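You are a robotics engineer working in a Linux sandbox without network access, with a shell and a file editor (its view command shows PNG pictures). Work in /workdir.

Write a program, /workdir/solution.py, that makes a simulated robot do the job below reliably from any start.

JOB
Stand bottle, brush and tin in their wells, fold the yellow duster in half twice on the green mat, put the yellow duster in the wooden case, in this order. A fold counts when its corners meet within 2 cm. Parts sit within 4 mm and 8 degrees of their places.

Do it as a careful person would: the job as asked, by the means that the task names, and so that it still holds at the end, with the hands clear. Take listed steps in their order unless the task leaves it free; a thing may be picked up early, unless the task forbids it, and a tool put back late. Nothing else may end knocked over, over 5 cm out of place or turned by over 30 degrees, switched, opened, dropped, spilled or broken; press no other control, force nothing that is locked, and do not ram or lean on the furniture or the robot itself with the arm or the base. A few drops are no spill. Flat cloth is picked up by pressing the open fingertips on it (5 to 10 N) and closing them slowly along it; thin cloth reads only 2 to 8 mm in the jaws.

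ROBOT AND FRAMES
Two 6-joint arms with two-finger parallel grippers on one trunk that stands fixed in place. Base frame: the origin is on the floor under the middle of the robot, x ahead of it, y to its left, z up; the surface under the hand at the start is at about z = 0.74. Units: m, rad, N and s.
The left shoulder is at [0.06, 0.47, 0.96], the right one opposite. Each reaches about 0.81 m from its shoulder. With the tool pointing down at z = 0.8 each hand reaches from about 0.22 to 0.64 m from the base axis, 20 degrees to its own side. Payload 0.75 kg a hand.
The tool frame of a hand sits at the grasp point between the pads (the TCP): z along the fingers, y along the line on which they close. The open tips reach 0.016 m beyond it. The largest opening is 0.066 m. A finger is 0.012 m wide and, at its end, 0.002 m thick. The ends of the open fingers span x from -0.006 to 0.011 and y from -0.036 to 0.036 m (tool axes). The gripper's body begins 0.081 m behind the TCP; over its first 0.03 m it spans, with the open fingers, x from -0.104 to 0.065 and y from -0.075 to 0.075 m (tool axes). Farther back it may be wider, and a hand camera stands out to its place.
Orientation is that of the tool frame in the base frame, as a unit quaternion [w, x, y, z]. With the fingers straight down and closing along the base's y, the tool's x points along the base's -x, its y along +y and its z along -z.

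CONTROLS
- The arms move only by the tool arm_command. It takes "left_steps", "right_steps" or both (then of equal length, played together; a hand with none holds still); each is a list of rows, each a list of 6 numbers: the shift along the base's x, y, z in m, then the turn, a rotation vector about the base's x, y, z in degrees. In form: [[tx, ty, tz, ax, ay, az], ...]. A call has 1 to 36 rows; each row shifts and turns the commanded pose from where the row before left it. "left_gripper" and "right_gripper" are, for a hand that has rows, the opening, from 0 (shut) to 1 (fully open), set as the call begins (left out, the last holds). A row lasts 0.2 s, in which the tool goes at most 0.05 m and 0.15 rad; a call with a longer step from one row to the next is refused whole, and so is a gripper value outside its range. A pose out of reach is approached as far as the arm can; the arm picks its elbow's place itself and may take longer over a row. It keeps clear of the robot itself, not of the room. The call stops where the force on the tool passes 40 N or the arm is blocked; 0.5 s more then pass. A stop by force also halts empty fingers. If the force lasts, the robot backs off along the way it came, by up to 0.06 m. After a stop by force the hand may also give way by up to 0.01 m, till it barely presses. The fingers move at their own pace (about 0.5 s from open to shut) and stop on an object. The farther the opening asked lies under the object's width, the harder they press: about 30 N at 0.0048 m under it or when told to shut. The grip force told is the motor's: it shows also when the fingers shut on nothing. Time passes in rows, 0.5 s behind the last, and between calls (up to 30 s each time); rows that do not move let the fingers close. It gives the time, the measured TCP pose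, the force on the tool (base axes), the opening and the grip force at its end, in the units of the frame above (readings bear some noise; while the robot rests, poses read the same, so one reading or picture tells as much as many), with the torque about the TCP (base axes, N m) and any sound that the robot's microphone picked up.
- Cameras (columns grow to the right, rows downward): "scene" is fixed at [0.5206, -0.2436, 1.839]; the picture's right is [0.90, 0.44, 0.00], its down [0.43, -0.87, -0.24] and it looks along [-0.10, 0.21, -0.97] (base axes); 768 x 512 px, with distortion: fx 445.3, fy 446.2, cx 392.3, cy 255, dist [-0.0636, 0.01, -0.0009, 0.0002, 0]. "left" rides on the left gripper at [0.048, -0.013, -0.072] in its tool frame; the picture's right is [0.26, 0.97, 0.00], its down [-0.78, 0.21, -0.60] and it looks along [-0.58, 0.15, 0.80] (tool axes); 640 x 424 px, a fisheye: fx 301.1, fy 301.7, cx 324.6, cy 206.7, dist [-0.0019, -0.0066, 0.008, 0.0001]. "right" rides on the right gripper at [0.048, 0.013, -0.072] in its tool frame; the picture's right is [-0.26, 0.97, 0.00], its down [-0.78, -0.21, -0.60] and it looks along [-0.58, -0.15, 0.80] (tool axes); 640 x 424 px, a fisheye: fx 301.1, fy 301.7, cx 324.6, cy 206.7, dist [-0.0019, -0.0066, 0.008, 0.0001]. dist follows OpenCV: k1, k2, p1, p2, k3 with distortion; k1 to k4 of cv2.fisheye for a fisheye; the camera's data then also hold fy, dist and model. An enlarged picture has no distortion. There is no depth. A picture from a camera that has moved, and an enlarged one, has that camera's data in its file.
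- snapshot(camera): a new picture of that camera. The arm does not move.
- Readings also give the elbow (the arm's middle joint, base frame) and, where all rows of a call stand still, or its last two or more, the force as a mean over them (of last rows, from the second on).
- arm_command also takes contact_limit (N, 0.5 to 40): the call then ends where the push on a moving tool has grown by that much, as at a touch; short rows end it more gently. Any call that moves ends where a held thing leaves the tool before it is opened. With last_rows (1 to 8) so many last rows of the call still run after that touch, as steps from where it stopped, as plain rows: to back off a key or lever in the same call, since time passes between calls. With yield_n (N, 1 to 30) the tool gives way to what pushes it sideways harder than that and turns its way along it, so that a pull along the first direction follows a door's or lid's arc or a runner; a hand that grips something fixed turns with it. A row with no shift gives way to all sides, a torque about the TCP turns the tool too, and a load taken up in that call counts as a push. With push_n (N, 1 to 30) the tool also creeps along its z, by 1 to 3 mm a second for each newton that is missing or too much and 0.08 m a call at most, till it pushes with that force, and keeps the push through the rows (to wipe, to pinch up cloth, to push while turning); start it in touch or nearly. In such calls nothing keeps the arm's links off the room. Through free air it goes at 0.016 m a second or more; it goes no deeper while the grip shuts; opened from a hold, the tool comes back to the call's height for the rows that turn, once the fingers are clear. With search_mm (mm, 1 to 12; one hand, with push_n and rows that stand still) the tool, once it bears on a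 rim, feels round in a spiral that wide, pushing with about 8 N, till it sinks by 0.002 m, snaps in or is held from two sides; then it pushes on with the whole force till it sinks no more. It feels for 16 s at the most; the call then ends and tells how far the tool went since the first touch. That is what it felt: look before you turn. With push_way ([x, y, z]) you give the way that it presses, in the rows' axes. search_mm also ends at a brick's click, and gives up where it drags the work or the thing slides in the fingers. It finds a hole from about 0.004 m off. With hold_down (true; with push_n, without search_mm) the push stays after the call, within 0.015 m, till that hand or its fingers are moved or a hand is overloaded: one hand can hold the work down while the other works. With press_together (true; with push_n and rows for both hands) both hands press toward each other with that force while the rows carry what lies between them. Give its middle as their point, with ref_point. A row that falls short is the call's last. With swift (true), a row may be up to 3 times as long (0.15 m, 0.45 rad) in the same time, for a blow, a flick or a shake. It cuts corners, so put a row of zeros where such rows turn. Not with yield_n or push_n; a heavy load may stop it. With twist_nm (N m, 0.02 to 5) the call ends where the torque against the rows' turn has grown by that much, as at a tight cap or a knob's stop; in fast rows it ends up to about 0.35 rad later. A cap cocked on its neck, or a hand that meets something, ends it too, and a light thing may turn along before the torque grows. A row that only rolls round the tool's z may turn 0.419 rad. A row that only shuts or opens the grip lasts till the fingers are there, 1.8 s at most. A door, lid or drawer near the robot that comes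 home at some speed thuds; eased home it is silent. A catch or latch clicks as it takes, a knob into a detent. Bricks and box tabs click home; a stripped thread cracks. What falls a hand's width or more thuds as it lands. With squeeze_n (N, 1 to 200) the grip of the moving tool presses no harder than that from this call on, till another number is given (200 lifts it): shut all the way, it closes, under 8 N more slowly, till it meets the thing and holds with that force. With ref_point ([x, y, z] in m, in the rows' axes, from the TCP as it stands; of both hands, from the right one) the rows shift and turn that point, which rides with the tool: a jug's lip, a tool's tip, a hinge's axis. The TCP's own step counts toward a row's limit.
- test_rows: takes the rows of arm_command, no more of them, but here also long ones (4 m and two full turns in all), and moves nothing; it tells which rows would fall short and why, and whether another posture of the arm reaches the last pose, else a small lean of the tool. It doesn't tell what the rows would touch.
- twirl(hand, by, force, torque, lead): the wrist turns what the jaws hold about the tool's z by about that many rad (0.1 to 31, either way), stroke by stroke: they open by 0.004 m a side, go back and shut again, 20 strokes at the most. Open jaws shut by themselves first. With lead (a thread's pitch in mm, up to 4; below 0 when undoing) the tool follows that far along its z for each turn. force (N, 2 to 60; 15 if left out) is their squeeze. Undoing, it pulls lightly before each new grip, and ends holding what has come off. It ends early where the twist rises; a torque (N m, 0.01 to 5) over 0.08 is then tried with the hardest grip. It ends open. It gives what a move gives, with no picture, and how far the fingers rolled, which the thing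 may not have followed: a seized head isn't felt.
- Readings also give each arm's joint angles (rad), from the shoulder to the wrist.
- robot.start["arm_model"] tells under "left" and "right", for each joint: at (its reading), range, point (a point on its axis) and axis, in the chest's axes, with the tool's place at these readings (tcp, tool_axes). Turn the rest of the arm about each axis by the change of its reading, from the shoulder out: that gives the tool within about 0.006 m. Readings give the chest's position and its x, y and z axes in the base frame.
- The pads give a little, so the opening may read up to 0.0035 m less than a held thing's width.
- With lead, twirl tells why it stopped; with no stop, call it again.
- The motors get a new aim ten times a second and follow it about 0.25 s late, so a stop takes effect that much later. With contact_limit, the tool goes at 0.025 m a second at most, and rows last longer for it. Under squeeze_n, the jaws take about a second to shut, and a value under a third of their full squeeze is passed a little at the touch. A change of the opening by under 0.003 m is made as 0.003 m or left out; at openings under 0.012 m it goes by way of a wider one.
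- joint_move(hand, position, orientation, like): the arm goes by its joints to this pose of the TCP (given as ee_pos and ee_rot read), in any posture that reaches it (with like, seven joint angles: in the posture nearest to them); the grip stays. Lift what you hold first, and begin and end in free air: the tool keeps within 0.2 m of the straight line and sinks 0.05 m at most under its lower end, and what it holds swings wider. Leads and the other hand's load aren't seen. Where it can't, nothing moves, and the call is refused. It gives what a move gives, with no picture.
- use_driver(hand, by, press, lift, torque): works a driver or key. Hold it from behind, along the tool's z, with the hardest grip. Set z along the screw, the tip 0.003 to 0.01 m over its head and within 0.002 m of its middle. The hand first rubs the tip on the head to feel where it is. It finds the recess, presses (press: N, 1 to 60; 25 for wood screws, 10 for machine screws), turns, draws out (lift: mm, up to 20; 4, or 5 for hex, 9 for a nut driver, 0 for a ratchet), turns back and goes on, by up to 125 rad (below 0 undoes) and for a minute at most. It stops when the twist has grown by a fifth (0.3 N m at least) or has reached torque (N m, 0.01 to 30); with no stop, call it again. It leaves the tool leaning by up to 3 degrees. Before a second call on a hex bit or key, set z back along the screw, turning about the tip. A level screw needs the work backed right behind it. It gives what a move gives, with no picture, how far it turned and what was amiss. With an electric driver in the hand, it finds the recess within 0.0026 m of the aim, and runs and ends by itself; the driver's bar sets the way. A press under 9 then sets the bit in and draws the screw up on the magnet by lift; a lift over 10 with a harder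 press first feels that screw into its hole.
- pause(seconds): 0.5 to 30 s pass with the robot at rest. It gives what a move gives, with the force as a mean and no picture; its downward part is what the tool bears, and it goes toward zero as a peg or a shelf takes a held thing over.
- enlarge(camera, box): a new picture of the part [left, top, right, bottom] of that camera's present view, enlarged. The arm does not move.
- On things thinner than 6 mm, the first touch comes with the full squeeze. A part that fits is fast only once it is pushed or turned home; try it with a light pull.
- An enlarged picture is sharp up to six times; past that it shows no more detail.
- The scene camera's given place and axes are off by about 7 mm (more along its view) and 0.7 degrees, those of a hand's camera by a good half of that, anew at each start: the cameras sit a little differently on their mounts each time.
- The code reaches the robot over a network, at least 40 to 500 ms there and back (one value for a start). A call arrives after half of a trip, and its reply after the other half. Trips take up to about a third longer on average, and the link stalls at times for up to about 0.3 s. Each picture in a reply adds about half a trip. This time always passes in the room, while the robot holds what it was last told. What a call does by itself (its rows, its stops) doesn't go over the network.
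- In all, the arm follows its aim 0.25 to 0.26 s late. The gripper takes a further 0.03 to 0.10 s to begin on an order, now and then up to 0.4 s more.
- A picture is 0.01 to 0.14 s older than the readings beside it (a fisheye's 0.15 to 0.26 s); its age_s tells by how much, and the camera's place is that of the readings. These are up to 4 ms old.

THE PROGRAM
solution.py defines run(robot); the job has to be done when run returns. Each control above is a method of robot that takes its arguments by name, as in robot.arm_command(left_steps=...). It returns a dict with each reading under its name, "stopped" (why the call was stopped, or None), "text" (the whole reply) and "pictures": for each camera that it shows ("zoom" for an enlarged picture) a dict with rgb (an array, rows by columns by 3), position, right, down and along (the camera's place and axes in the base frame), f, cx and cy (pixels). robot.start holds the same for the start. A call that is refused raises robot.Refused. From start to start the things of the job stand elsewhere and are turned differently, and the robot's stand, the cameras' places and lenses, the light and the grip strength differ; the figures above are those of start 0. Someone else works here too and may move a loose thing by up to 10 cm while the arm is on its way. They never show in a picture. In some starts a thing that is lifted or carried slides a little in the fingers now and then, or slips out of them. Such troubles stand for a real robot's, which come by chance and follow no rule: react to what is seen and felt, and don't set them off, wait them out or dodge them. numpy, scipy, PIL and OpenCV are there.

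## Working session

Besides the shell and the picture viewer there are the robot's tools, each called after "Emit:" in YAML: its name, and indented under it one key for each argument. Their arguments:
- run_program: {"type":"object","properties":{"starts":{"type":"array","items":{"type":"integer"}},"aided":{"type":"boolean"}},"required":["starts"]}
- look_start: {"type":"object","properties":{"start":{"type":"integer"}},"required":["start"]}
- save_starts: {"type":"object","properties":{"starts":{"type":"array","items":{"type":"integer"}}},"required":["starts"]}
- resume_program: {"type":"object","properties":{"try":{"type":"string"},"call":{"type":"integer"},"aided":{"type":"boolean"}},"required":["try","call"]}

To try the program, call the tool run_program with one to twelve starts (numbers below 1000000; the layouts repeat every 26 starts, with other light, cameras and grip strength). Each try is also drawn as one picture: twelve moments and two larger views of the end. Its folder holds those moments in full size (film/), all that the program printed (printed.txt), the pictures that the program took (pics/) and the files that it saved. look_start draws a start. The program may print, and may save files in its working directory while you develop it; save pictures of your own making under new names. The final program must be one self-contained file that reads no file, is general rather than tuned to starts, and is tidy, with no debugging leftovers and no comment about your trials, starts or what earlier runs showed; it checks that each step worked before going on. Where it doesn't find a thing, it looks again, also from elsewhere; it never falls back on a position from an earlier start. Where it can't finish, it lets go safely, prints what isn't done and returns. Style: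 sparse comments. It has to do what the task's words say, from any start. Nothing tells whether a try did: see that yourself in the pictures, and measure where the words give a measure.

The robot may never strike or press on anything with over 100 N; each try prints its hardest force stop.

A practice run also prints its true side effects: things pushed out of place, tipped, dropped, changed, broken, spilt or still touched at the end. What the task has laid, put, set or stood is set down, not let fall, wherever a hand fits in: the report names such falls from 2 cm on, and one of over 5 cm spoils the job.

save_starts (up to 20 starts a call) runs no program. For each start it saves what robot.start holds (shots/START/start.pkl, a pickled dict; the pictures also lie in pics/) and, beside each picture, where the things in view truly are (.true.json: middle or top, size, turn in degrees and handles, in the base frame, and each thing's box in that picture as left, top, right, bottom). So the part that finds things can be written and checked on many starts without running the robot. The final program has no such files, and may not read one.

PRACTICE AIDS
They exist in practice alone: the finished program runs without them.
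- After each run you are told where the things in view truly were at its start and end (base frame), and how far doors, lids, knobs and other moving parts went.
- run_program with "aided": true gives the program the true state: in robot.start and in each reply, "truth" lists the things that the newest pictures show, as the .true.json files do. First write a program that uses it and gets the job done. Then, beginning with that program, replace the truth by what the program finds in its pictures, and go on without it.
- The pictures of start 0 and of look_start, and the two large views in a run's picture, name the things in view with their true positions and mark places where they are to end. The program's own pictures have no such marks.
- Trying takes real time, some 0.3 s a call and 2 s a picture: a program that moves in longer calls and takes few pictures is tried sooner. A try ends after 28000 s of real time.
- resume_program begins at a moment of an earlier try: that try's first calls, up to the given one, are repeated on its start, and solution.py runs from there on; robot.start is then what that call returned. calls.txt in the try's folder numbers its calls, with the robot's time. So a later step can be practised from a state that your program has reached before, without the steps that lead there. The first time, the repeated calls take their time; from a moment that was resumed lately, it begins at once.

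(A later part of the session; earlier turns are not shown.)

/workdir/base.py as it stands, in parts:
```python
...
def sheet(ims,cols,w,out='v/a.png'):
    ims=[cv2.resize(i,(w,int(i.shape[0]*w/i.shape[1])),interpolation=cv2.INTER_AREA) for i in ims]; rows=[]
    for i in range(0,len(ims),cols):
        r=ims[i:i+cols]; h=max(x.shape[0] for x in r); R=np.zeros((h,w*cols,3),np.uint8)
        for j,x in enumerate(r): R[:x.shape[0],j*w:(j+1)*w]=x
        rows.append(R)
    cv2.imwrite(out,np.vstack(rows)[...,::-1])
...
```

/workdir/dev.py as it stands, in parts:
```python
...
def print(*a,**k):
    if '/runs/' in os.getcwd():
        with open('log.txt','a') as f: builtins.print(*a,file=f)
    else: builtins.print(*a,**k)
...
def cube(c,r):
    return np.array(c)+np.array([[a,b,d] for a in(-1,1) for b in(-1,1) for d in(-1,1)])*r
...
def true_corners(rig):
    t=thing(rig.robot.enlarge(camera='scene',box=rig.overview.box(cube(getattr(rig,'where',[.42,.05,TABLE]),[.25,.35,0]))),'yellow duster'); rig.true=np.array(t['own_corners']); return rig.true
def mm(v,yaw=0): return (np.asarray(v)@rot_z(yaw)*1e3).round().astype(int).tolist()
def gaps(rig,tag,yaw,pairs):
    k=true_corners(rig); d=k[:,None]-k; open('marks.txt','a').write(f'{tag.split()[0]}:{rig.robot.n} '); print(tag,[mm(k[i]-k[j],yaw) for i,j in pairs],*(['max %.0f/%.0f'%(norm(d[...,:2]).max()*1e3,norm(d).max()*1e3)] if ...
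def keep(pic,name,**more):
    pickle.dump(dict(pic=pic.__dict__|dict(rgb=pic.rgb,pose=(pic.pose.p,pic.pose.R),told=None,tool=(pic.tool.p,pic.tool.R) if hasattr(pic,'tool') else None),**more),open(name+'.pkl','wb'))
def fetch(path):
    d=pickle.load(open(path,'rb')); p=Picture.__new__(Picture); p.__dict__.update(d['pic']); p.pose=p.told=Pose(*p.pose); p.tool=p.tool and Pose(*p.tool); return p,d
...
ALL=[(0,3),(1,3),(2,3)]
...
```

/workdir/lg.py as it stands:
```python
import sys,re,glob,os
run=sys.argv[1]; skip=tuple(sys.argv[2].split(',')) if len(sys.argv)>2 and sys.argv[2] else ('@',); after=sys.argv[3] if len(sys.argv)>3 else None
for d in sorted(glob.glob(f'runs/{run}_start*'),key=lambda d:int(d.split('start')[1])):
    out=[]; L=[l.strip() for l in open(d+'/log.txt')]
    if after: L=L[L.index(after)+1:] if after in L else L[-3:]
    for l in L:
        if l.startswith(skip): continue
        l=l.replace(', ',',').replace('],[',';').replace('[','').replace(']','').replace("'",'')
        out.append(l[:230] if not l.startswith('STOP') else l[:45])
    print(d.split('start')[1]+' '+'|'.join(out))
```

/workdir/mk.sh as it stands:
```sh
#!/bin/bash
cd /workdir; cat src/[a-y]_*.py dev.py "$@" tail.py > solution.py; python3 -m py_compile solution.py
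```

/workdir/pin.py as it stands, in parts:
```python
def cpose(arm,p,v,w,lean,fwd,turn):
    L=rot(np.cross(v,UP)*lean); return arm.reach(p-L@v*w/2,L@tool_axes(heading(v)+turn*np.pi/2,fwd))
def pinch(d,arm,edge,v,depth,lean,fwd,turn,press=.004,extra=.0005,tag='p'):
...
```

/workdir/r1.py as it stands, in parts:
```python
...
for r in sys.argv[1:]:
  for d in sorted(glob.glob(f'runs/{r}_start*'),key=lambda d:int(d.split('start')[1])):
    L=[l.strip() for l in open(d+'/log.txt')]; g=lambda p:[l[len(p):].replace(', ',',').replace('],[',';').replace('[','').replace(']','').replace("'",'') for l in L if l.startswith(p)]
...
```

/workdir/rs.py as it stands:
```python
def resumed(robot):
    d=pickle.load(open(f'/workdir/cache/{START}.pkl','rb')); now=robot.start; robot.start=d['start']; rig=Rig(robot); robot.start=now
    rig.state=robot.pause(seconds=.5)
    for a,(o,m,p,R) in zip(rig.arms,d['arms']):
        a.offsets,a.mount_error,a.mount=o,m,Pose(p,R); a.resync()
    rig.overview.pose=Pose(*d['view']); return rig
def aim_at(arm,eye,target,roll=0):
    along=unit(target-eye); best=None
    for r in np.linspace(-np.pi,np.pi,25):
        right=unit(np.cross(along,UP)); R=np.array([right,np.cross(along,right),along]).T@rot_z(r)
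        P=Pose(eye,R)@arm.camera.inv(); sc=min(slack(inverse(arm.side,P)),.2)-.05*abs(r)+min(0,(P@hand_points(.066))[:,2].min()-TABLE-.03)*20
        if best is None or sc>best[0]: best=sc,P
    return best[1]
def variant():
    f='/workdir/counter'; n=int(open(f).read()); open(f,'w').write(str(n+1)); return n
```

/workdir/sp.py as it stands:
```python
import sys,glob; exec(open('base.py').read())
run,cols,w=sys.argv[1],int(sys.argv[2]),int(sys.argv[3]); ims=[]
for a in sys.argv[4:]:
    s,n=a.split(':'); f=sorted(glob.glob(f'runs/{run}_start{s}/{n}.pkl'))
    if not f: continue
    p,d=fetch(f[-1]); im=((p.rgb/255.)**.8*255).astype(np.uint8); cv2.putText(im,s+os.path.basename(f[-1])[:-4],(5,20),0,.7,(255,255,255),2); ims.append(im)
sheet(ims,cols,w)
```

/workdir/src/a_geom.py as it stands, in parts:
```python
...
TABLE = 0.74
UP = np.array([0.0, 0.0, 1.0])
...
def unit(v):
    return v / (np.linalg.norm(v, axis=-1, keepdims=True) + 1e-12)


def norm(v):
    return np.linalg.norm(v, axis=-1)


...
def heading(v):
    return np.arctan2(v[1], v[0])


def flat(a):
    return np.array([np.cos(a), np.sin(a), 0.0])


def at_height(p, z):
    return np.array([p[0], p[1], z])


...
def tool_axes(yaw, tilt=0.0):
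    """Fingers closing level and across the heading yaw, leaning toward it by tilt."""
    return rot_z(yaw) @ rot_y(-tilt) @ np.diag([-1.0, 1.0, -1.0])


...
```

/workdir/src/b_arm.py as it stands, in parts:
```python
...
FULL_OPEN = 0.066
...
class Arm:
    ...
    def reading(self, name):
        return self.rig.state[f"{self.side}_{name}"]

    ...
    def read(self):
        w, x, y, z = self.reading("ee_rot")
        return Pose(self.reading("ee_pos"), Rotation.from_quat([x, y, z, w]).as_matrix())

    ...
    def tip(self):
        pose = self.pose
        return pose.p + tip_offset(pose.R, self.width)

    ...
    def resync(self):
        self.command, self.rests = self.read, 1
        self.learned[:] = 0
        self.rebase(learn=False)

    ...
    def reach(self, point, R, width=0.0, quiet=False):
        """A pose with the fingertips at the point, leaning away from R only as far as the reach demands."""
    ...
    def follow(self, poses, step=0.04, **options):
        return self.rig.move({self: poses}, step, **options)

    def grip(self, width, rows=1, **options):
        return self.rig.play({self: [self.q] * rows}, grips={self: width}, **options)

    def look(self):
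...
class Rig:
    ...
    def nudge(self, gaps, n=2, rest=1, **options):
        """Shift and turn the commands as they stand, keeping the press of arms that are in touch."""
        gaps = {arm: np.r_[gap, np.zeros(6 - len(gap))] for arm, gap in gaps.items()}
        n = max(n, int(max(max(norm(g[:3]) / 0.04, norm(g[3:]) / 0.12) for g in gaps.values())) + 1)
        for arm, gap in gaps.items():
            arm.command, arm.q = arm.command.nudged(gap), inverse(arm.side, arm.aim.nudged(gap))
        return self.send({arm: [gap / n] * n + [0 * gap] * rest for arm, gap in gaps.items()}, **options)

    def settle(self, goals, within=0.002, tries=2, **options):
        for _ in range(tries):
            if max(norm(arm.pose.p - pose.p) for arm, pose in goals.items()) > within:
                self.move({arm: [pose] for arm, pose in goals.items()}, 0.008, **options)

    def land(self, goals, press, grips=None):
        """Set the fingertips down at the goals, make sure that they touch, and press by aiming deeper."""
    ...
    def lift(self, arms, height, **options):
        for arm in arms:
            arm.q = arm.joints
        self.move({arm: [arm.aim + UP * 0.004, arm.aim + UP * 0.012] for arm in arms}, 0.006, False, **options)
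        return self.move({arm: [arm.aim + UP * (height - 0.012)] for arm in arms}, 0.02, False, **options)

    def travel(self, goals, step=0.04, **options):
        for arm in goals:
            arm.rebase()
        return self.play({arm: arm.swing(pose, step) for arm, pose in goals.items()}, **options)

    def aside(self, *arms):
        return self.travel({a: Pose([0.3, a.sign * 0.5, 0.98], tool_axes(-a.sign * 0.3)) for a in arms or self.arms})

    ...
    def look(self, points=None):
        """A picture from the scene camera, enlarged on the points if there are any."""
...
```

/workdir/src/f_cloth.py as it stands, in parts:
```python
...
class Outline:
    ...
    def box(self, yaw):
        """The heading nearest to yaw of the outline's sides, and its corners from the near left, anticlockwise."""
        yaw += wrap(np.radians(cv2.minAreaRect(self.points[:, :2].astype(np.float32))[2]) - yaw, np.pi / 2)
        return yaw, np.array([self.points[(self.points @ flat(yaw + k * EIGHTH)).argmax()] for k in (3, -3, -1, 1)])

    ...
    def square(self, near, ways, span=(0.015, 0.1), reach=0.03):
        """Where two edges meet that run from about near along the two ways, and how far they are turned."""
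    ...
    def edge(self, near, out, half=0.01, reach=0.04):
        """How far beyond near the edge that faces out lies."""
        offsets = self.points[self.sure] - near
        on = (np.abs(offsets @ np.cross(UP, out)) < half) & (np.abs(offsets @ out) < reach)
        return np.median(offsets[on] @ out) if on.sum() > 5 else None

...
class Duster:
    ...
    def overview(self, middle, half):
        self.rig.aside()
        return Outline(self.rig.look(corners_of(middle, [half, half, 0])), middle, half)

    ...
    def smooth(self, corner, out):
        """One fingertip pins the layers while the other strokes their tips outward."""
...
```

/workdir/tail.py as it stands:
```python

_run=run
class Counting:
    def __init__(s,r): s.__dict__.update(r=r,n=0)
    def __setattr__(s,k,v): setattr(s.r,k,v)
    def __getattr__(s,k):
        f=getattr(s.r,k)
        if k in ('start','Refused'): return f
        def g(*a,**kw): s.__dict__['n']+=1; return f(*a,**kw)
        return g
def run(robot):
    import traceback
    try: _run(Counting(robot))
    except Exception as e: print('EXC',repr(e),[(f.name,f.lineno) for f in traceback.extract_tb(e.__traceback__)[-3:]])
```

```bash
cd /workdir && ls -t old | head; diff old/f_cloth_091* src/f_cloth.py | grep -v '#dev' | head -60; ls runs/093_start10 runs/093_start10/pics | head -90 | tr '\n' ' '
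```

```text
f_cloth_091.py
f_cloth_082.py
f_cloth_079.py
f_cloth_074.py
f_cloth_057.py
f_cloth_053.py
f_cloth_mirrored.py
src_034
t28.py
e26.py
333c333
<         ends = [(0.008 - 1.5 * shift @ s, 0.038, 0.03)]
---
>         ends = [(0.010 - 1.5 * shift @ s, 0.033, 0.03)]
376,377c376,377
<     def stow(self, k, yaw, case):
<         """Pinch the folded side and draw the duster over the wall into the case."""
---
>     def stow(self, k, yaw, case, aside=0.055, depth=0.026, tilt=0.17):
>         """Pinch the open side and draw the duster over the wall into the case."""
379,382c379,383
<         E = self.V % 2
<         inward, point = (yaw + EIGHTH, k[1]) if E else (yaw, (k[0] + k[1]) / 2)
<         rig.travel({arm: arm.reach(point + flat(inward) * 0.02 + UP * 0.05, tool_axes(inward, -0.2))}, grips={arm: FULL_OPEN}, rest=1)
<         outline = self.outline(arm, point)
---
>         s, v = flat(yaw), flat(yaw - np.pi / 2)
>         edge, width, self.skew = k[3] - s * aside, depth + 0.014, 0.0
>         rig.travel({arm: self.clamp(edge + v * (depth - 0.01) + UP * 0.05, v, width, tilt)}, grips={arm: width}, rest=1)
>         outline = self.outline(arm, edge)
>         point = edge + v * (depth - ((outline and outline.edge(edge, -v, 0.02)) or 0))
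384,393c385,390
<         if E:
<             seen = outline and outline.corner(point, -flat(inward))
<             pose = self.around(arm, point if seen is None else seen, inward, -0.2, 0.024)
<             arm.follow([pose + UP * 0.04])
<             self.scoop({arm: pose})
<         else:
<             point = point - flat(inward) * ((outline and outline.edge(point, -flat(inward), 0.025)) or 0)
<             pose = self.around(arm, point, inward, 0, 0.007)
<             arm.follow([pose + UP * 0.04], grips={arm: 0.048})
<             self.scoop({arm: pose + UP * 0.003}, opening=0.048)
---
>         rig.land({arm: self.clamp(point + UP * width * np.sin(tilt), v, width, tilt)}, 0.003)
>         for opening in [*np.linspace(width, 0.009, 7)[1:], 0.0]:
>             ahead = (point - arm.tip) @ v - max(opening, 0.004) / 2 + 0.001
>             rig.nudge({arm: v * np.clip(ahead, 0, 0.008)}, 2, 1, grips={arm: opening})
>         rig.nudge({arm: np.zeros(3)}, 2, 0)
>         arm.resync()
395,413c392,408
<         at, facing, skew = at_height(arm.tip, TABLE), inward - np.pi, wrap(heading(np.cross(pose.R[:, 1], UP)) - inward, np.pi)
<         held = lambda high: arm.reach(at + UP * high, tool_axes(facing + np.pi + skew))
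<         arm.follow([pose + UP * 0.012], 0.008, free=False)
<         at = at + flat(facing) * 0.015
<         arm.follow([held(0.03)], 0.008)
<         way, middle, route = case.R[:, 1], case @ [-0.04 if E else -0.03, 0, 0], []
<         while (at - middle) @ way < -0.17:
<             lead = wrap(heading(middle + way * ((at - middle) @ way + 0.1) - at) - facing)
<             lead = -0.9 if lead > 1.2 else np.clip(lead, -0.9, 0.9)
<             at, facing = at + flat(facing + lead) * 0.01, facing + 0.01 * np.sin(lead) / (0.1 if E else 0.09)
<             route.append(held(0.03))
<         arm.follow(route, 0.012, holding=True, rest=1); route = []
<         while (at - middle) @ way < (0.06 if E else 0.07):
<             lead = 0.0 if not E or (at - middle) @ way < -0.01 else -0.4
<             at, facing = at + flat(facing + lead) * 0.01, facing + 0.01 * np.sin(lead) / 0.1
<             route.append(held(np.interp((at - middle) @ way, [-0.17, -0.14, 0.03, 0.07], [0.03, 0.04, 0.04, 0.025])))
<         arm.follow(route + [held(0.012)], 0.012, holding=True, rest=1)
<         arm.grip(0.02, 5)
---
>         arm.follow([self.clamp(point - v * 0.005 + UP * 0.02, v, 0, tilt), self.clamp(point - v * 0.025 + UP * 0.04, v, 0, 0.3)],
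runs/093_start10: before20.pkl before3.pkl belowl.pkl belowr.pkl calls.txt case.pkl e2.pkl film film.png held.pkl in.pkl iron.pkl log.txt marks.txt mat.pkl pics printed.txt shut3.pkl solution.py tgt.pkl turned.pkl up20.pkl up3.pkl  runs/093_start10/pics: 000_left.json 000_left.png 000_right.json 000_right.png 000_scene.json 000_scene.png 006_left.json 006_left.png 019_zoom.json 019_zoom.png 022_zoom.json 022_zoom.png 024_left.json 024_left.png 025_right.json 025_right.png 041_right.json 041_right.png 043_left.json 043_left.png 044_right.json 044_right.png 045_zoom.json 045_zoom.png 051_zoom.json 051_zoom.png 055_zoom.json 055_zoom.png 058_zoom.json 058_zoom.png 060_left.json 060_left.png 061_zoom.json 061_zoom.png 064_zoom.json 064_zoom.png 065_zoom.json 065_zoom.png 067_left.json 067_left.png 068_zoom.json 068_zoom.png 079_left.json 079_left.png 080_zoom.json 080_zoom.png 081_zoom.json 081_zoom.png 082_zoom.json 082_zoom.png 083_zoom.json 083_zoom.png 087_zoom.json 087_zoom.png 088_zoom.json 088_zoom.png 092_zoom.json 092_zoom.png 093_zoom.json 093_zoom.png 109_zoom.json 109_zoom.png 110_zoom.json 110_zoom.png 
```

```bash
cd /workdir && python3 sp.py 093 4 470 0:belowr 7:belowr 10:belowr 22:belowr 0:before20 7:before20 10:before20 22:before20
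```

```text
(no output)
```

View /workdir/v/a.png

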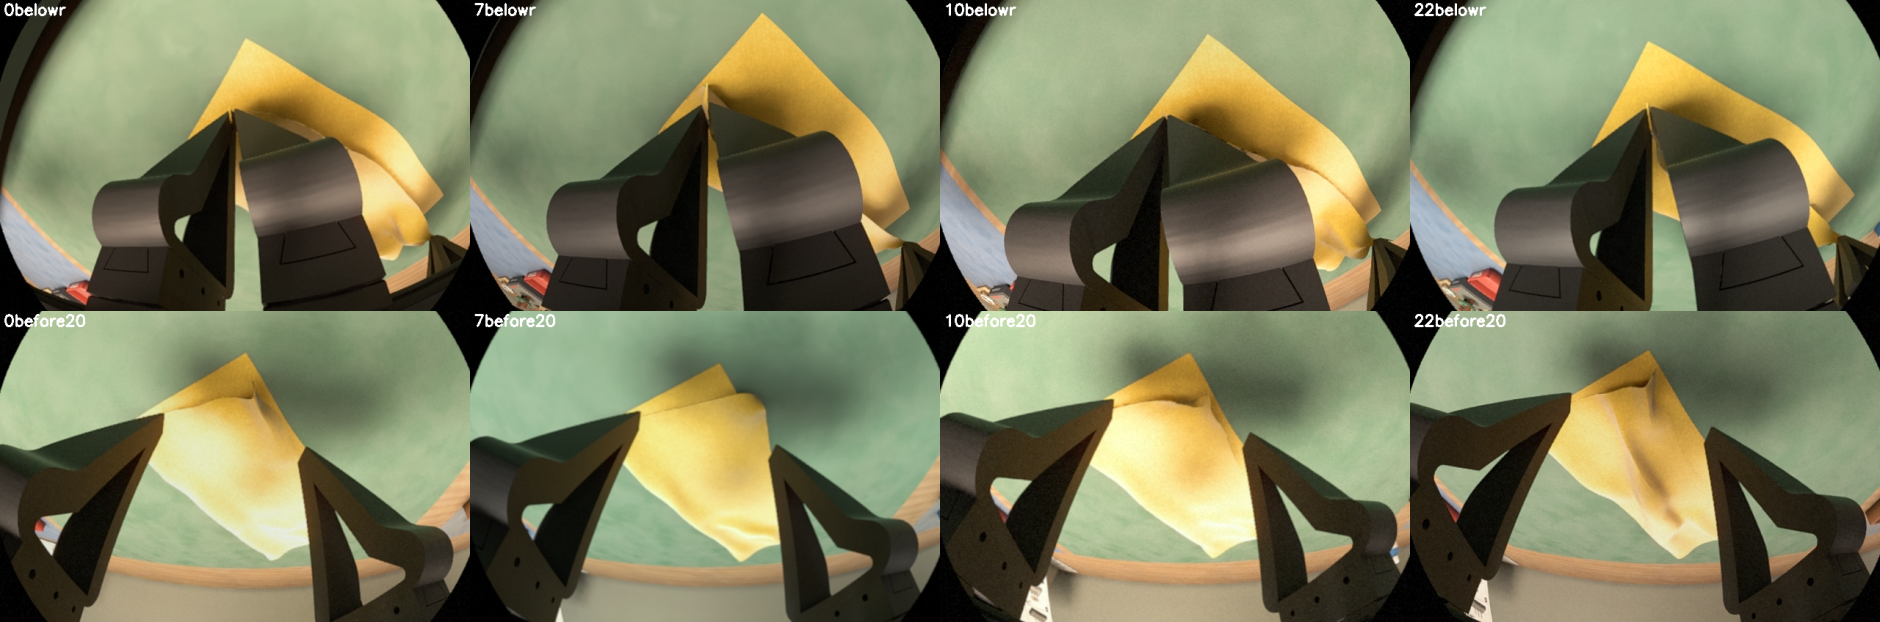

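```bash
cd /workdir && cat > e45.py <<'E'
def drag(d,point,move,out,press,width=0.0):
    rig,arm=d.rig,d.rig.left
    pose=arm.reach(point+UP*.004,tool_axes(heading(-out)),width)
    rig.travel({arm:pose+UP*.06},grips={arm:width})
    rig.land({arm:pose},press); t0=arm.tip
    for _ in range(4):
        left=(t0+move-arm.tip)*[1,1,0]
        if norm(left)<.0015: break
        rig.nudge({arm:left},int(norm(left)/.004)+1,1)
    got=arm.tip-t0; F=arm.reading('force')
    rig.lift([arm],.06); return got,F
def run(robot):
    rig=resumed(robot); d=Duster(rig); L,R=rig.arms; rig.where=[.45,.15,TABLE]; V=variant()
    yaw,k=d.overview(np.array([.5,.08,TABLE]),.15).box(.5); s,v=flat(yaw),flat(yaw-np.pi/2); out=unit(s-v); G=k[3]
    press,width,back=[(.002,0,.045),(.002,.04,.05),(.0015,0,.03)][V%3]; print('V',press,width,back)
    k0=true_corners(rig).copy(); gaps(rig,'0',yaw,ALL)
    for i,(a,b) in enumerate([(0,15),(0,-15),(0,-15),(0,15),(-15,0),(15,0),(15,0),(-15,0)]):
        got,F=drag(d,G-out*back,(s*a-v*b)/1e3,out,press,width)
        k1=true_corners(rig).copy(); print((a,b),mm(got,yaw)[:2],'F%.0f'%F[2],[mm(x,yaw)[:2] for x in k1-k0]); k0=k1
        if i in (0,2,4,6): keep(L.look(),f'h{i}'); rig.aside(L); keep(rig.look(cube(k.mean(0),[.11,.11,0])),f'm{i}',true=k1)
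    gaps(rig,'end',yaw,ALL)
E
echo 0 > counter; ./mk.sh rs.py e45.py
```

```text
(no output)
```

Emit:
resume_program:
  try: "093_start2"
  call: 102
  aided: true

```text
start 2: the program ran to its end; ended at 276 s after 106 calls; force stops 0; side effects: none; picture: runs/114_start2/film.png
truly, at the start (base frame, m): fluid bottle middle [0.62, 0.411, 0.782], turned -1.0 degrees; record brush middle [0.516, 0.405, 0.759], turned -2.0 degrees; putty tin middle [0.314, 0.382, 0.757], turned -145.0 degrees; yellow duster middle [0.555, -0.097, 0.74], its own corners [[0.384, 0.004, 0.741], [0.474, -0.271, 0.741], [0.717, -0.196, 0.741], [0.627, 0.078, 0.743]], 100% lying open; green mat top [0.435, 0.07, 0.74], turned 90.0 degrees; wooden case top [0.496, 0.21, 0.745], turned -90.0 degrees
truly, at the end (base frame, m): fluid bottle middle [0.62, 0.438, 0.782], turned -40.0 degrees; record brush middle [0.421, 0.643, 0.759], turned 0.0 degrees; yellow duster middle [0.513, 0.098, 0.744], its own corners [[0.531, 0.195, 0.746], [0.539, 0.184, 0.75], [0.534, 0.169, 0.747], [0.534, 0.185, 0.741]], 28% lying open; green mat top [0.435, 0.07, 0.74], turned 90.0 degrees; wooden case top [0.367, 0.522, 0.745], turned -90.0 degrees; switch spacer middle [0.475, -0.568, 0.807], turned -90.0 degrees; switch spacer middle [0.475, -0.568, 0.783], turned -90.0 degrees; green wafer middle [0.475, -0.6, 0.795], turned -90.0 degrees; switch spacer middle [0.475, -0.632, 0.807], turned -90.0 degrees; selector base middle [0.475, -0.6, 0.8], turned -90.0 degrees; scrap tray middle [0.49, -0.4, 0.752], turned -90.0 degrees; new wafer middle [0.45, -0.795, 0.765], turned -90.0 degrees; burnt wafer middle [0.61, -0.61, 0.743], turned -98.0 degrees; wooden case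 middle [0.396, 0.523, 0.755], turned -90.0 degrees; scale plate middle [0.545, -0.795, 0.764], turned -90.0 degrees
```

```bash
cd /workdir && python3 lg.py 114 land
```

```text
2 V 0.002 0 0.045|0 1,10,3;4,1,5;-4,1,6 max 10/10|(0,15) -1,15 F10 -3,15;-3,15;-3,16;-3,15|(0,-15) 1,-15 F5 1,1;1,-3;6,-16;0,0|(0,-15) 0,-15 F5 0,-1;1,-10;1,-8;0,0|(0,15) -1,15 F9 -4,14;-3,17;-1,14;-3,12|(-15,0) -15,0 F7 0,0;-6,2;-12,5;0,0|(15,0) 14,-2 F9 4,0;11,-2;12,-3;3,1|(15,0) 15,1 F4 6,1;7,4;11,4;5,1|(-15,0) -22,-1 F5 -1,1;-6,1;-16,2;0,0|end 2,10,5;4,-3,9;-8,-14,6 max 26/26
```

```bash
cd /workdir && for s in 2 3 13 22 28; do echo $s $(cat runs/093_start$s/marks.txt); done; cat > f2.py <<'E'
def fold2(d,corner,target,aside=.04,depth=.024,lean=.08,fwd=.2,end=-.45,high=.07,short=0.0,hend=.01):
    rig,arm=d.rig,d.rig.left; s=unit(target-corner); v=np.cross(s,UP)
    rig.travel({arm: arm.reach(target + (v - s) * 0.03 + UP * 0.08, tool_axes(heading(v - s), 0.1))},grips={arm: FULL_OPEN}, rest=1)
    outline = d.outline(arm, target, 0.14); seen = outline and outline.square(target, (-s, v))[0]; target = target if seen is None else seen
    k0=true_corners(rig).copy(); print('G',mm(target-k0[3],heading(s))[:2]); gaps(rig,'st',heading(s),[(0,3),(1,2)])
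    rig.travel({arm: cpose(arm,corner+v*.03+s*.02+UP*.07,s,0,0,fwd,-1)},rest=1)
    outline = d.outline(arm, corner, 0.14); seen = outline and outline.square(corner, (s, v))[0]; corner = corner if seen is None else seen
    print('C',mm(corner-k0[2],heading(s))[:2]); s=unit(target-corner); v=np.cross(s,UP)
    point,clamp=pinch(d,arm,corner+v*aside,s,depth,lean,fwd,-1)
    keep(arm.look(),'shut'); k1=true_corners(rig).copy(); print('shut',[mm(x,heading(s)) for x in k1-k0])
    start=at_height(arm.tip,TABLE); off=start-corner
    goal=target-s*(off@s+short)+v*(off@v)
    route=[]
    for t in np.linspace(0,1,13)[1:]:
        p=start+(goal-start)*(1-np.cos(np.pi*t))/2+UP*(high*np.sin(np.pi*t)**.8+hend*t)
        route.append(cpose(arm,p,s,0,np.interp(t,[0,.25,.9],[lean,.2,end]),fwd,-1))
    arm.follow(route[:2],.008,free=False,holding=True,rest=1); keep(arm.look(),'up'); gaps(rig,'up',heading(s),[(1,2)])
    arm.follow(route[2:],.012,holding=True,rest=1); rig.settle({arm:route[-1]})
    gaps(rig,'held',heading(s),ALL); print('D',mm(rig.true[3]-k0[3],heading(s))[:2],'tip',mm(arm.tip-goal,heading(s))); keep(arm.look(),'heldh'); keep(rig.look(cube(target+(v-s)*.065,[.11,.11,0])),'held')
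    at=arm.aim; arm.grip(.016,5)
    arm.follow([at+s*.012+UP*.004,at+s*.035+UP*.015,at+s*.045+UP*.06],.008)
    gaps(rig,'e2',heading(s),ALL); keep(rig.look(cube(target+(v-s)*.065,[.11,.11,0])),'e2')
    return target,s,v
E
cat > e46.py <<'E'
def run(robot):
    rig=resumed(robot); d=Duster(rig); L,R=rig.arms; rig.where=[.45,.05,TABLE]; V=variant()
    yaw,k=d.overview(d.HEM+flat(d.YAW)*.1,.22).box(d.YAW)
    a=[dict(),dict(aside=.06),dict(lean=.14),dict(depth=.018)][V%4]; print('V',a)
    G,s,v=fold2(d,k[1],k[0],**a); m=G+(v-s)*.065
    d.smooth(G,unit(s-v)); gaps(rig,'iron',heading(s),ALL)
    rig.aside(); keep(rig.look(cube(m,[.11,.11,0])),'mat',true=rig.true)
E
echo 0 > counter; ./mk.sh rs.py pin.py f2.py e46.py; sed -n 52,58p runs/093_start2/calls.txt | cut -c1-100
```

```text
2 h1:41 e1:44 up2:67 held:72 e2:76 iron:92 MAT:102 shut:120 up:123 turned:125 in:129 CASE:132
3 h1:44 e1:47 up2:70 held:75 e2:79 iron:94 MAT:104 shut:121 up:124 turned:126 in:130 CASE:133
13 h1:49 e1:52 up2:74 held:79 e2:83 iron:99 MAT:109 shut:126 up:129 turned:131 in:135 CASE:138
22 h1:42 e1:45 up2:67 held:72 e2:76 iron:91 MAT:101 shut:118 up:121 turned:123 in:127 CASE:130
28 h1:43 e1:46 up2:69 held:74 e2:78 iron:93 MAT:103 shut:120 up:123 turned:125 in:129 CASE:132
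52 81.6 s enlarge
53 82.6 s arm_command
54 82.7 s snapshot
55 82.8 s enlarge
56 84.5 s arm_command
57 85.6 s arm_command
58 87.0 s arm_command
```

Emit:
resume_program:
  try: "093_start2"
  call: 44
  aided: true

```text
start 2: the program ran to its end; ended at 142 s after 61 calls; force stops 1, the hardest at 40 N; side effects: none; picture: runs/115_start2/film.png
truly, at the start (base frame, m): fluid bottle middle [0.62, 0.411, 0.782], turned -1.0 degrees; record brush middle [0.516, 0.405, 0.759], turned -2.0 degrees; putty tin middle [0.314, 0.382, 0.757], turned -145.0 degrees; yellow duster middle [0.555, -0.097, 0.74], its own corners [[0.384, 0.004, 0.741], [0.474, -0.271, 0.741], [0.717, -0.196, 0.741], [0.627, 0.078, 0.743]], 100% lying open; green mat top [0.435, 0.07, 0.74], turned 90.0 degrees; wooden case top [0.496, 0.21, 0.745], turned -90.0 degrees
truly, at the end (base frame, m): fluid bottle middle [0.62, 0.438, 0.782], turned -40.0 degrees; putty tin middle [0.246, 0.419, 0.757], turned -33.0 degrees; yellow duster middle [0.465, 0.042, 0.742], its own corners [[0.565, 0.161, 0.746], [0.318, 0.037, 0.741], [0.322, 0.026, 0.741], [0.561, 0.157, 0.741]], 51% lying open; green mat top [0.435, 0.07, 0.74], turned 90.0 degrees; switch spacer middle [0.475, -0.568, 0.807], turned -90.0 degrees; wooden case middle [0.396, 0.523, 0.755], turned -90.0 degrees; switch spacer middle [0.475, -0.568, 0.783], turned -90.0 degrees; green wafer middle [0.475, -0.6, 0.795], turned -90.0 degrees; switch spacer middle [0.475, -0.632, 0.807], turned -90.0 degrees; selector base middle [0.475, -0.6, 0.8], turned -90.0 degrees; scrap tray middle [0.49, -0.4, 0.752], turned -90.0 degrees; new wafer middle [0.45, -0.795, 0.765], turned -90.0 degrees; burnt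 wafer middle [0.61, -0.61, 0.743], turned -98.0 degrees; scale plate middle [0.545, -0.795, 0.764], turned -90.0 degrees; parking board middle [0.55, -0.795, 0.751], turned -90.0 degrees
```

```bash
cd /workdir && python3 lg.py 115 land; python3 sp.py 115 3 500 2:shut 2:up 2:heldh 2:held 2:e2 2:mat
```

```text
2 V {}|G -1,-3|st 1,3,11;12,6,1|C 1,2|31:1.9:11 27:1.8:12 21:1.8:12 16:1.8:10 12:2.2:9 0:3.1:12 lean 0.08 W 0.0 -3,-7|shut 0,0,-1;4,-2,-1;19,-4,0;0,0,0|STOP row 5 (left hand): the held thing left t|up 2,12,0|held 1,3,10;-271,5,0;-273,-6,0 max 274/274|D 0,0 tip 0,0,9|e2 1,3,10;-271,5,0;-273,-6,0 max 274/274|pin 0,-2,0 12.9,-13.3,7.0|iron 5,2,5;-271,8,0;-273,-4,0 max 278/278
```

View /workdir/v/a.png

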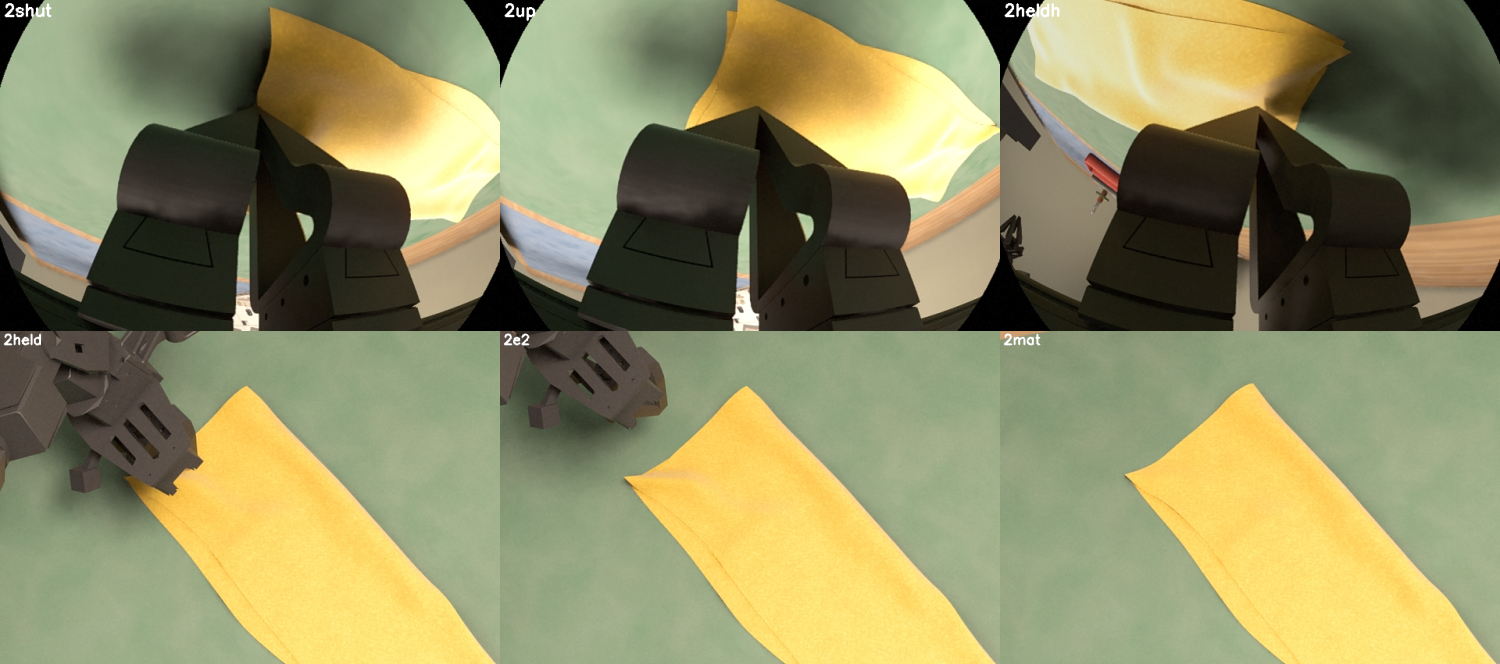

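```bash
cd /workdir && sed -i 's/a=\[dict.*\]\[V%4\]/a=[dict(lean=0,fwd=.15),dict(lean=.03,fwd=.15,depth=.03),dict(lean=-.04,fwd=.15,depth=.03),dict(lean=0,depth=.036,fwd=.15)][V%4]/' e46.py && echo 0 > counter; ./mk.sh rs.py pin.py f2.py e46.py
```

```text
(no output)
```

Emit:
resume_program:
  try: "093_start2"
  call: 44
  aided: true

```text
start 2: the program ran to its end; ended at 143 s after 59 calls; force stops 0; side effects: none; picture: runs/116_start2/film.png
truly, at the start (base frame, m): fluid bottle middle [0.62, 0.411, 0.782], turned -1.0 degrees; record brush middle [0.516, 0.405, 0.759], turned -2.0 degrees; putty tin middle [0.314, 0.382, 0.757], turned -145.0 degrees; yellow duster middle [0.555, -0.097, 0.74], its own corners [[0.384, 0.004, 0.741], [0.474, -0.271, 0.741], [0.717, -0.196, 0.741], [0.627, 0.078, 0.743]], 100% lying open; green mat top [0.435, 0.07, 0.74], turned 90.0 degrees; wooden case top [0.496, 0.21, 0.745], turned -90.0 degrees
truly, at the end (base frame, m): fluid bottle middle [0.62, 0.438, 0.782], turned -40.0 degrees; putty tin middle [0.246, 0.419, 0.757], turned -33.0 degrees; yellow duster middle [0.461, 0.041, 0.742], its own corners [[0.554, 0.166, 0.746], [0.315, 0.029, 0.743], [0.308, 0.018, 0.741], [0.559, 0.159, 0.741]], 53% lying open; green mat top [0.435, 0.07, 0.74], turned 90.0 degrees; switch spacer middle [0.475, -0.568, 0.807], turned -90.0 degrees; wooden case middle [0.396, 0.523, 0.755], turned -90.0 degrees; switch spacer middle [0.475, -0.568, 0.783], turned -90.0 degrees; green wafer middle [0.475, -0.6, 0.795], turned -90.0 degrees; switch spacer middle [0.475, -0.632, 0.807], turned -90.0 degrees; selector base middle [0.475, -0.6, 0.8], turned -90.0 degrees; scrap tray middle [0.49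, -0.4, 0.752], turned -90.0 degrees; new wafer middle [0.45, -0.795, 0.765], turned -90.0 degrees; burnt wafer middle [0.61, -0.61, 0.743], turned -98.0 degrees; scale plate middle [0.545, -0.795, 0.764], turned -90.0 degrees; parking board middle [0.55, -0.795, 0.751], turned -90.0 degrees
```

Emit:
resume_program:
  try: "093_start2"
  call: 44
  aided: true

```text
start 2: the program ran to its end; ended at 147 s after 61 calls; force stops 0; side effects: none; picture: runs/117_start2/film.png
truly, at the start (base frame, m): fluid bottle middle [0.62, 0.411, 0.782], turned -1.0 degrees; record brush middle [0.516, 0.405, 0.759], turned -2.0 degrees; putty tin middle [0.314, 0.382, 0.757], turned -145.0 degrees; yellow duster middle [0.555, -0.097, 0.74], its own corners [[0.384, 0.004, 0.741], [0.474, -0.271, 0.741], [0.717, -0.196, 0.741], [0.627, 0.078, 0.743]], 100% lying open; green mat top [0.435, 0.07, 0.74], turned 90.0 degrees; wooden case top [0.496, 0.21, 0.745], turned -90.0 degrees
truly, at the end (base frame, m): fluid bottle middle [0.62, 0.438, 0.782], turned -40.0 degrees; putty tin middle [0.246, 0.419, 0.757], turned -33.0 degrees; yellow duster middle [0.531, 0.08, 0.745], its own corners [[0.553, 0.169, 0.746], [0.571, 0.166, 0.748], [0.571, 0.16, 0.749], [0.557, 0.158, 0.741]], 28% lying open; green mat top [0.435, 0.07, 0.74], turned 90.0 degrees; switch spacer middle [0.475, -0.568, 0.807], turned -90.0 degrees; wooden case middle [0.396, 0.523, 0.755], turned -90.0 degrees; switch spacer middle [0.475, -0.568, 0.783], turned -90.0 degrees; green wafer middle [0.475, -0.6, 0.795], turned -90.0 degrees; switch spacer middle [0.475, -0.632, 0.807], turned -90.0 degrees; selector base middle [0.475, -0.6, 0.8], turned -90.0 degrees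; scrap tray middle [0.49, -0.4, 0.752], turned -90.0 degrees; new wafer middle [0.45, -0.795, 0.765], turned -90.0 degrees; burnt wafer middle [0.61, -0.61, 0.743], turned -98.0 degrees; scale plate middle [0.545, -0.795, 0.764], turned -90.0 degrees; parking board middle [0.55, -0.795, 0.751], turned -90.0 degrees
```

Emit:
resume_program:
  try: "093_start2"
  call: 44
  aided: true

```text
start 2: the program ran to its end; ended at 142 s after 59 calls; force stops 0; side effects: none; picture: runs/118_start2/film.png
truly, at the start (base frame, m): fluid bottle middle [0.62, 0.411, 0.782], turned -1.0 degrees; record brush middle [0.516, 0.405, 0.759], turned -2.0 degrees; putty tin middle [0.314, 0.382, 0.757], turned -145.0 degrees; yellow duster middle [0.555, -0.097, 0.74], its own corners [[0.384, 0.004, 0.741], [0.474, -0.271, 0.741], [0.717, -0.196, 0.741], [0.627, 0.078, 0.743]], 100% lying open; green mat top [0.435, 0.07, 0.74], turned 90.0 degrees; wooden case top [0.496, 0.21, 0.745], turned -90.0 degrees
truly, at the end (base frame, m): fluid bottle middle [0.62, 0.438, 0.782], turned -40.0 degrees; putty tin middle [0.246, 0.419, 0.757], turned -33.0 degrees; yellow duster middle [0.461, 0.04, 0.742], its own corners [[0.557, 0.166, 0.744], [0.316, 0.025, 0.743], [0.306, 0.019, 0.741], [0.558, 0.16, 0.741]], 53% lying open; green mat top [0.435, 0.07, 0.74], turned 90.0 degrees; switch spacer middle [0.475, -0.568, 0.807], turned -90.0 degrees; wooden case middle [0.396, 0.523, 0.755], turned -90.0 degrees; switch spacer middle [0.475, -0.568, 0.783], turned -90.0 degrees; green wafer middle [0.475, -0.6, 0.795], turned -90.0 degrees; switch spacer middle [0.475, -0.632, 0.807], turned -90.0 degrees; selector base middle [0.475, -0.6, 0.8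], turned -90.0 degrees; scrap tray middle [0.49, -0.4, 0.752], turned -90.0 degrees; new wafer middle [0.45, -0.795, 0.765], turned -90.0 degrees; burnt wafer middle [0.61, -0.61, 0.743], turned -98.0 degrees; scale plate middle [0.545, -0.795, 0.764], turned -90.0 degrees; parking board middle [0.55, -0.795, 0.751], turned -90.0 degrees
```

```bash
cd /workdir && for r in 116 117 118; do python3 lg.py $r land,G,C,st,pin; done; cat > mp.py <<'E'
import sys,glob; exec(open('base.py').read())
cols,w=int(sys.argv[1]),int(sys.argv[2]); ims=[]
for r in sys.argv[3].split(','):
  for dd in sorted(glob.glob(f'runs/{r}_start*'),key=lambda d:int(d.split('start')[1])):
    for n in sys.argv[4].split(','):
        f=sorted(glob.glob(f'{dd}/{n}.pkl'))
        if f: p,d=fetch(f[-1]); im=((p.rgb/255.)**.8*255).astype(np.uint8)
        else: im=np.zeros((424,640,3),np.uint8)
        cv2.putText(im,dd[5:].replace('_start','/')+' '+n,(5,24),0,.9,(255,255,255),2); ims.append(im)
sheet(ims,cols,w)
E
python3 mp.py 5 380 116,117,118 shut,up,heldh,e2,mat
```

```text
2 V {lean: 0,fwd: 0.15}|32:3.1:11 26:2.9:12 19:3.0:12 16:2.9:12 10:3.1:11 4:2.9:13 lean 0.00 W 4.0 -4,-7|shut -4,5,-5;-6,-14,12;-1,-5,0;-3,1,0|STOP row 6 (left hand): the held thing left t|up 10,7,2|held 0,7,6;-276,-1,2;-287,-8,0 max 287/287|D -3,1 tip 0,0,9|e2 0,7,6;-276,-1,2;-287,-8,0 max 287/287|iron -1,9,5;-276,-1,2;-288,-8,0 max 288/288
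2 V {lean: 0.03,fwd: 0.15,depth: 0.03}|37:1.6:13 32:2.2:10 25:2.1:10 22:2.1:12 17:2.2:14 12:2.4:13 3:2.8:12 lean 0.03 W 3.4 -2,-6|shut -3,4,-5;10,-18,30;14,-16,15;-3,1,0|up 7,7,21|held 2,10,7;-18,-5,31;-41,-17,21 max 51/53|D -2,0 tip -1,3,6|e2 3,11,5;15,-1,10;9,-7,17 max 18/22|iron 2,12,5;16,1,7;13,-5,8 max 20/20
2 V {lean: -0.04,fwd: 0.15,depth: 0.03}|37:2.7:16 32:3.0:16 27:2.8:16 21:2.8:15 17:2.8:14 11:2.9:16 0:2.8:14 lean 0.04 W 0.4 -1,-8|shut -3,1,-4;-5,-13,3;0,-1,0;-2,1,0|up 11,0,2|held 1,3,7;-278,-6,2;-289,-6,0 max 290/290|D -2,1 tip 1,0,8|e2 1,3,7;-278,-6,2;-289,-6,0 max 290/290|iron 2,6,3;-277,-6,2;-289,-7,0 max 291/291
```

View /workdir/v/a.png

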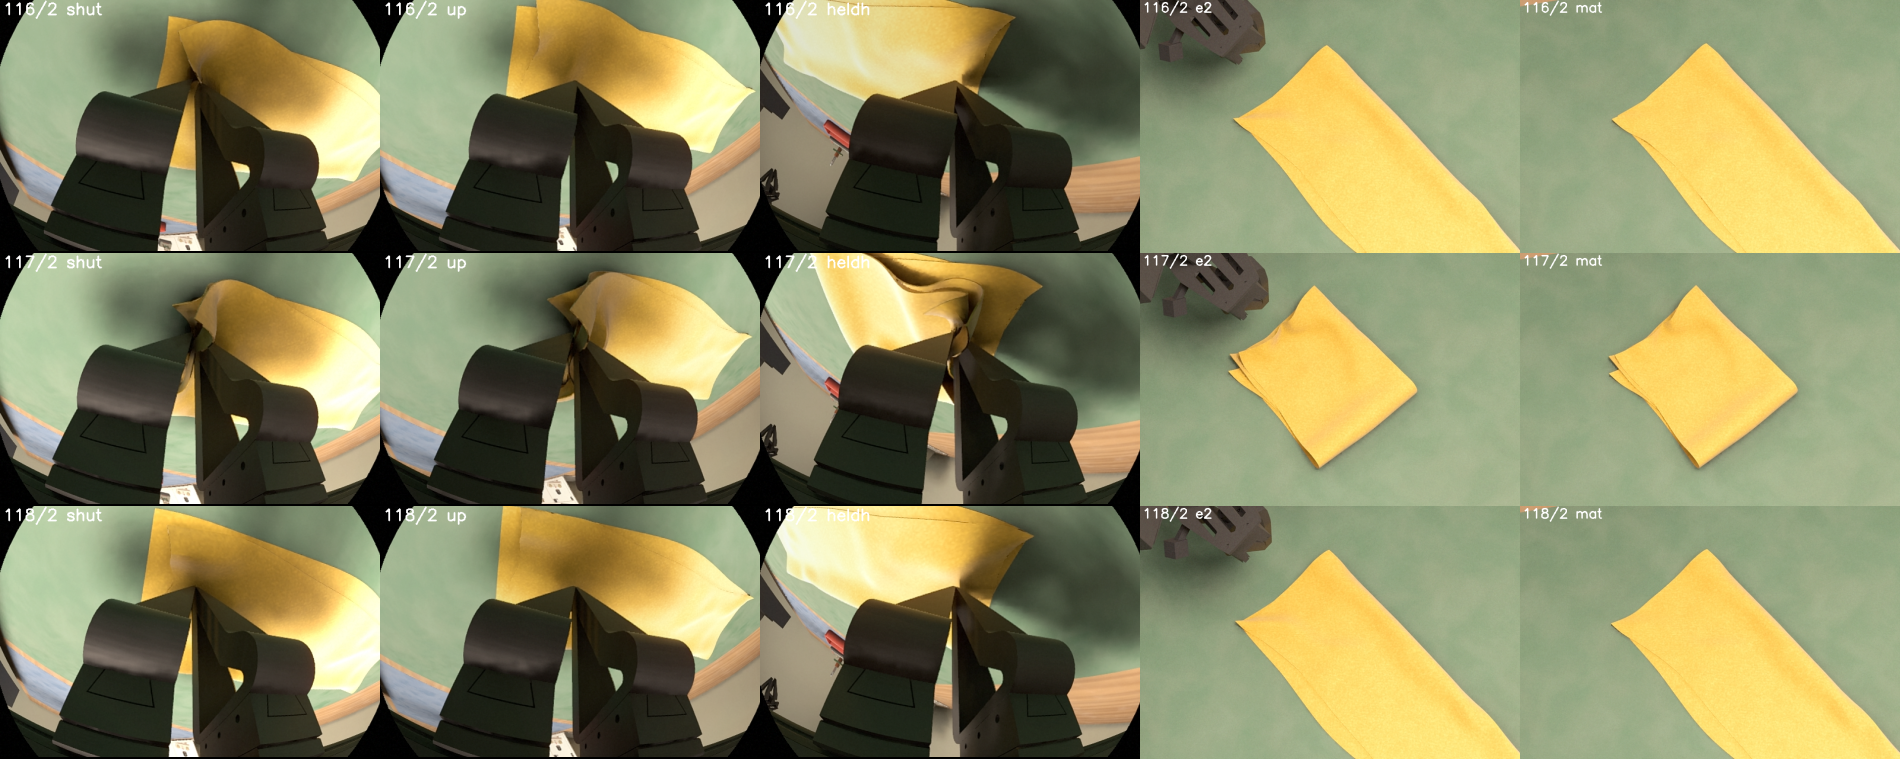

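```bash
cd /workdir && cat >> pin.py <<'E'
def pinch2(d,arm,edge,v,depth,lean,fwd,turn,lean2=0.0,push=.005,press=.004,extra=.0005):
    rig=d.rig; width=depth+.01
    clamp=lambda p,w: cpose(arm,p,v,w,lean,fwd,turn)
    rig.travel({arm: clamp(edge + v * (depth - 0.01) + UP * 0.05, width)}, grips={arm: width}, rest=1)
    outline = d.outline(arm, edge)
    point = edge + v * (depth - ((outline and outline.edge(edge, -v, 0.015)) or 0))
    rig.land({arm: clamp(point + UP * width * np.sin(lean), width)}, press)
    log=[]; last=width; now=lean
    for opening in [*np.arange(width-.005, 0.008, -.005), 0.0]:
        if now!=lean2 and last<=depth-push+.001:
            rig.nudge({arm:np.r_[-v*.016*(lean2-now)-UP*.001,np.cross(v,UP)*(lean2-now)]},2,1); now=lean2; log.append('L%.2f'%(arm.pose.R[:,1]@v*arm.pose.R[2,1]))
        ahead = (point - arm.tip) @ v - max(opening, 0.004) / 2 + 0.001
        st=rig.nudge({arm: v * np.clip(ahead, 0, 0.005)-UP*(extra+(last-opening)/2*np.sin(now))*(opening>.012)}, 1, 1); last=opening
        st2=rig.nudge({arm: np.zeros(3)},1,0,grips={arm:opening})
        if (st or st2) and opening>.01: rig.nudge({arm:-UP*.011},2,1)
        log.append('%.0f:%.1f:%.0f%s'%(arm.width*1e3,(arm.tip[2]-TABLE)*1e3,arm.reading('force')[2],'!'*bool(st or st2)))
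    rig.nudge({arm: np.zeros(3)}, 2, 0); arm.resync(); print('P',*log,'W %.1f'%(arm.width*1e3),mm(arm.tip-point,heading(v))[:2])
    return point,clamp
E
python3 - <<'E'
s=open('f2.py').read()
s=s.replace("short=0.0,hend=.01):","short=0.01,hend=.01,lean2=0,push=.005):").replace("pinch(d,arm,corner+v*aside,s,depth,lean,fwd,-1)","pinch2(d,arm,corner+v*aside,s,depth,lean,fwd,-1,lean2,push)").replace("[lean,.2,end]","[lean2,.2,end]").replace("depth=.024,lean=.08,fwd=.2","depth=.03,lean=.08,fwd=.15")
open('f2.py','w').write(s)
E
sed -i 's/a=\[dict.*\]\[V%4\]/a=[dict(),dict(lean2=.02,depth=.035,aside=.055),dict(lean2=-.03,push=.01,depth=.035),dict(lean=0,depth=.036,fwd=.15)][V%4]/' e46.py && echo 0 > counter; ./mk.sh rs.py pin.py f2.py e46.py
```

```text
(no output)
```

Emit:
resume_program:
  try: "093_start2"
  call: 44
  aided: true

```text
start 2: the program ran to its end; ended at 146 s after 62 calls; force stops 0; side effects: none; picture: runs/119_start2/film.png
truly, at the start (base frame, m): fluid bottle middle [0.62, 0.411, 0.782], turned -1.0 degrees; record brush middle [0.516, 0.405, 0.759], turned -2.0 degrees; putty tin middle [0.314, 0.382, 0.757], turned -145.0 degrees; yellow duster middle [0.555, -0.097, 0.74], its own corners [[0.384, 0.004, 0.741], [0.474, -0.271, 0.741], [0.717, -0.196, 0.741], [0.627, 0.078, 0.743]], 100% lying open; green mat top [0.435, 0.07, 0.74], turned 90.0 degrees; wooden case top [0.496, 0.21, 0.745], turned -90.0 degrees
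truly, at the end (base frame, m): fluid bottle middle [0.62, 0.438, 0.782], turned -40.0 degrees; putty tin middle [0.246, 0.419, 0.757], turned -33.0 degrees; yellow duster middle [0.462, 0.042, 0.742], its own corners [[0.557, 0.165, 0.745], [0.317, 0.036, 0.741], [0.311, 0.019, 0.741], [0.554, 0.161, 0.741]], 52% lying open; green mat top [0.435, 0.07, 0.74], turned 90.0 degrees; switch spacer middle [0.475, -0.568, 0.807], turned -90.0 degrees; wooden case middle [0.396, 0.523, 0.755], turned -90.0 degrees; switch spacer middle [0.475, -0.568, 0.783], turned -90.0 degrees; green wafer middle [0.475, -0.6, 0.795], turned -90.0 degrees; switch spacer middle [0.475, -0.632, 0.807], turned -90.0 degrees; selector base middle [0.475, -0.6, 0.8], turned -90.0 degrees; scrap tray middle [0.49, -0.4, 0.752], turned -90.0 degrees; new wafer middle [0.45, -0.795, 0.765], turned -90.0 degrees; burnt wafer middle [0.61, -0.61, 0.743], turned -98.0 degrees; scale plate middle [0.545, -0.795, 0.764], turned -90.0 degrees
```

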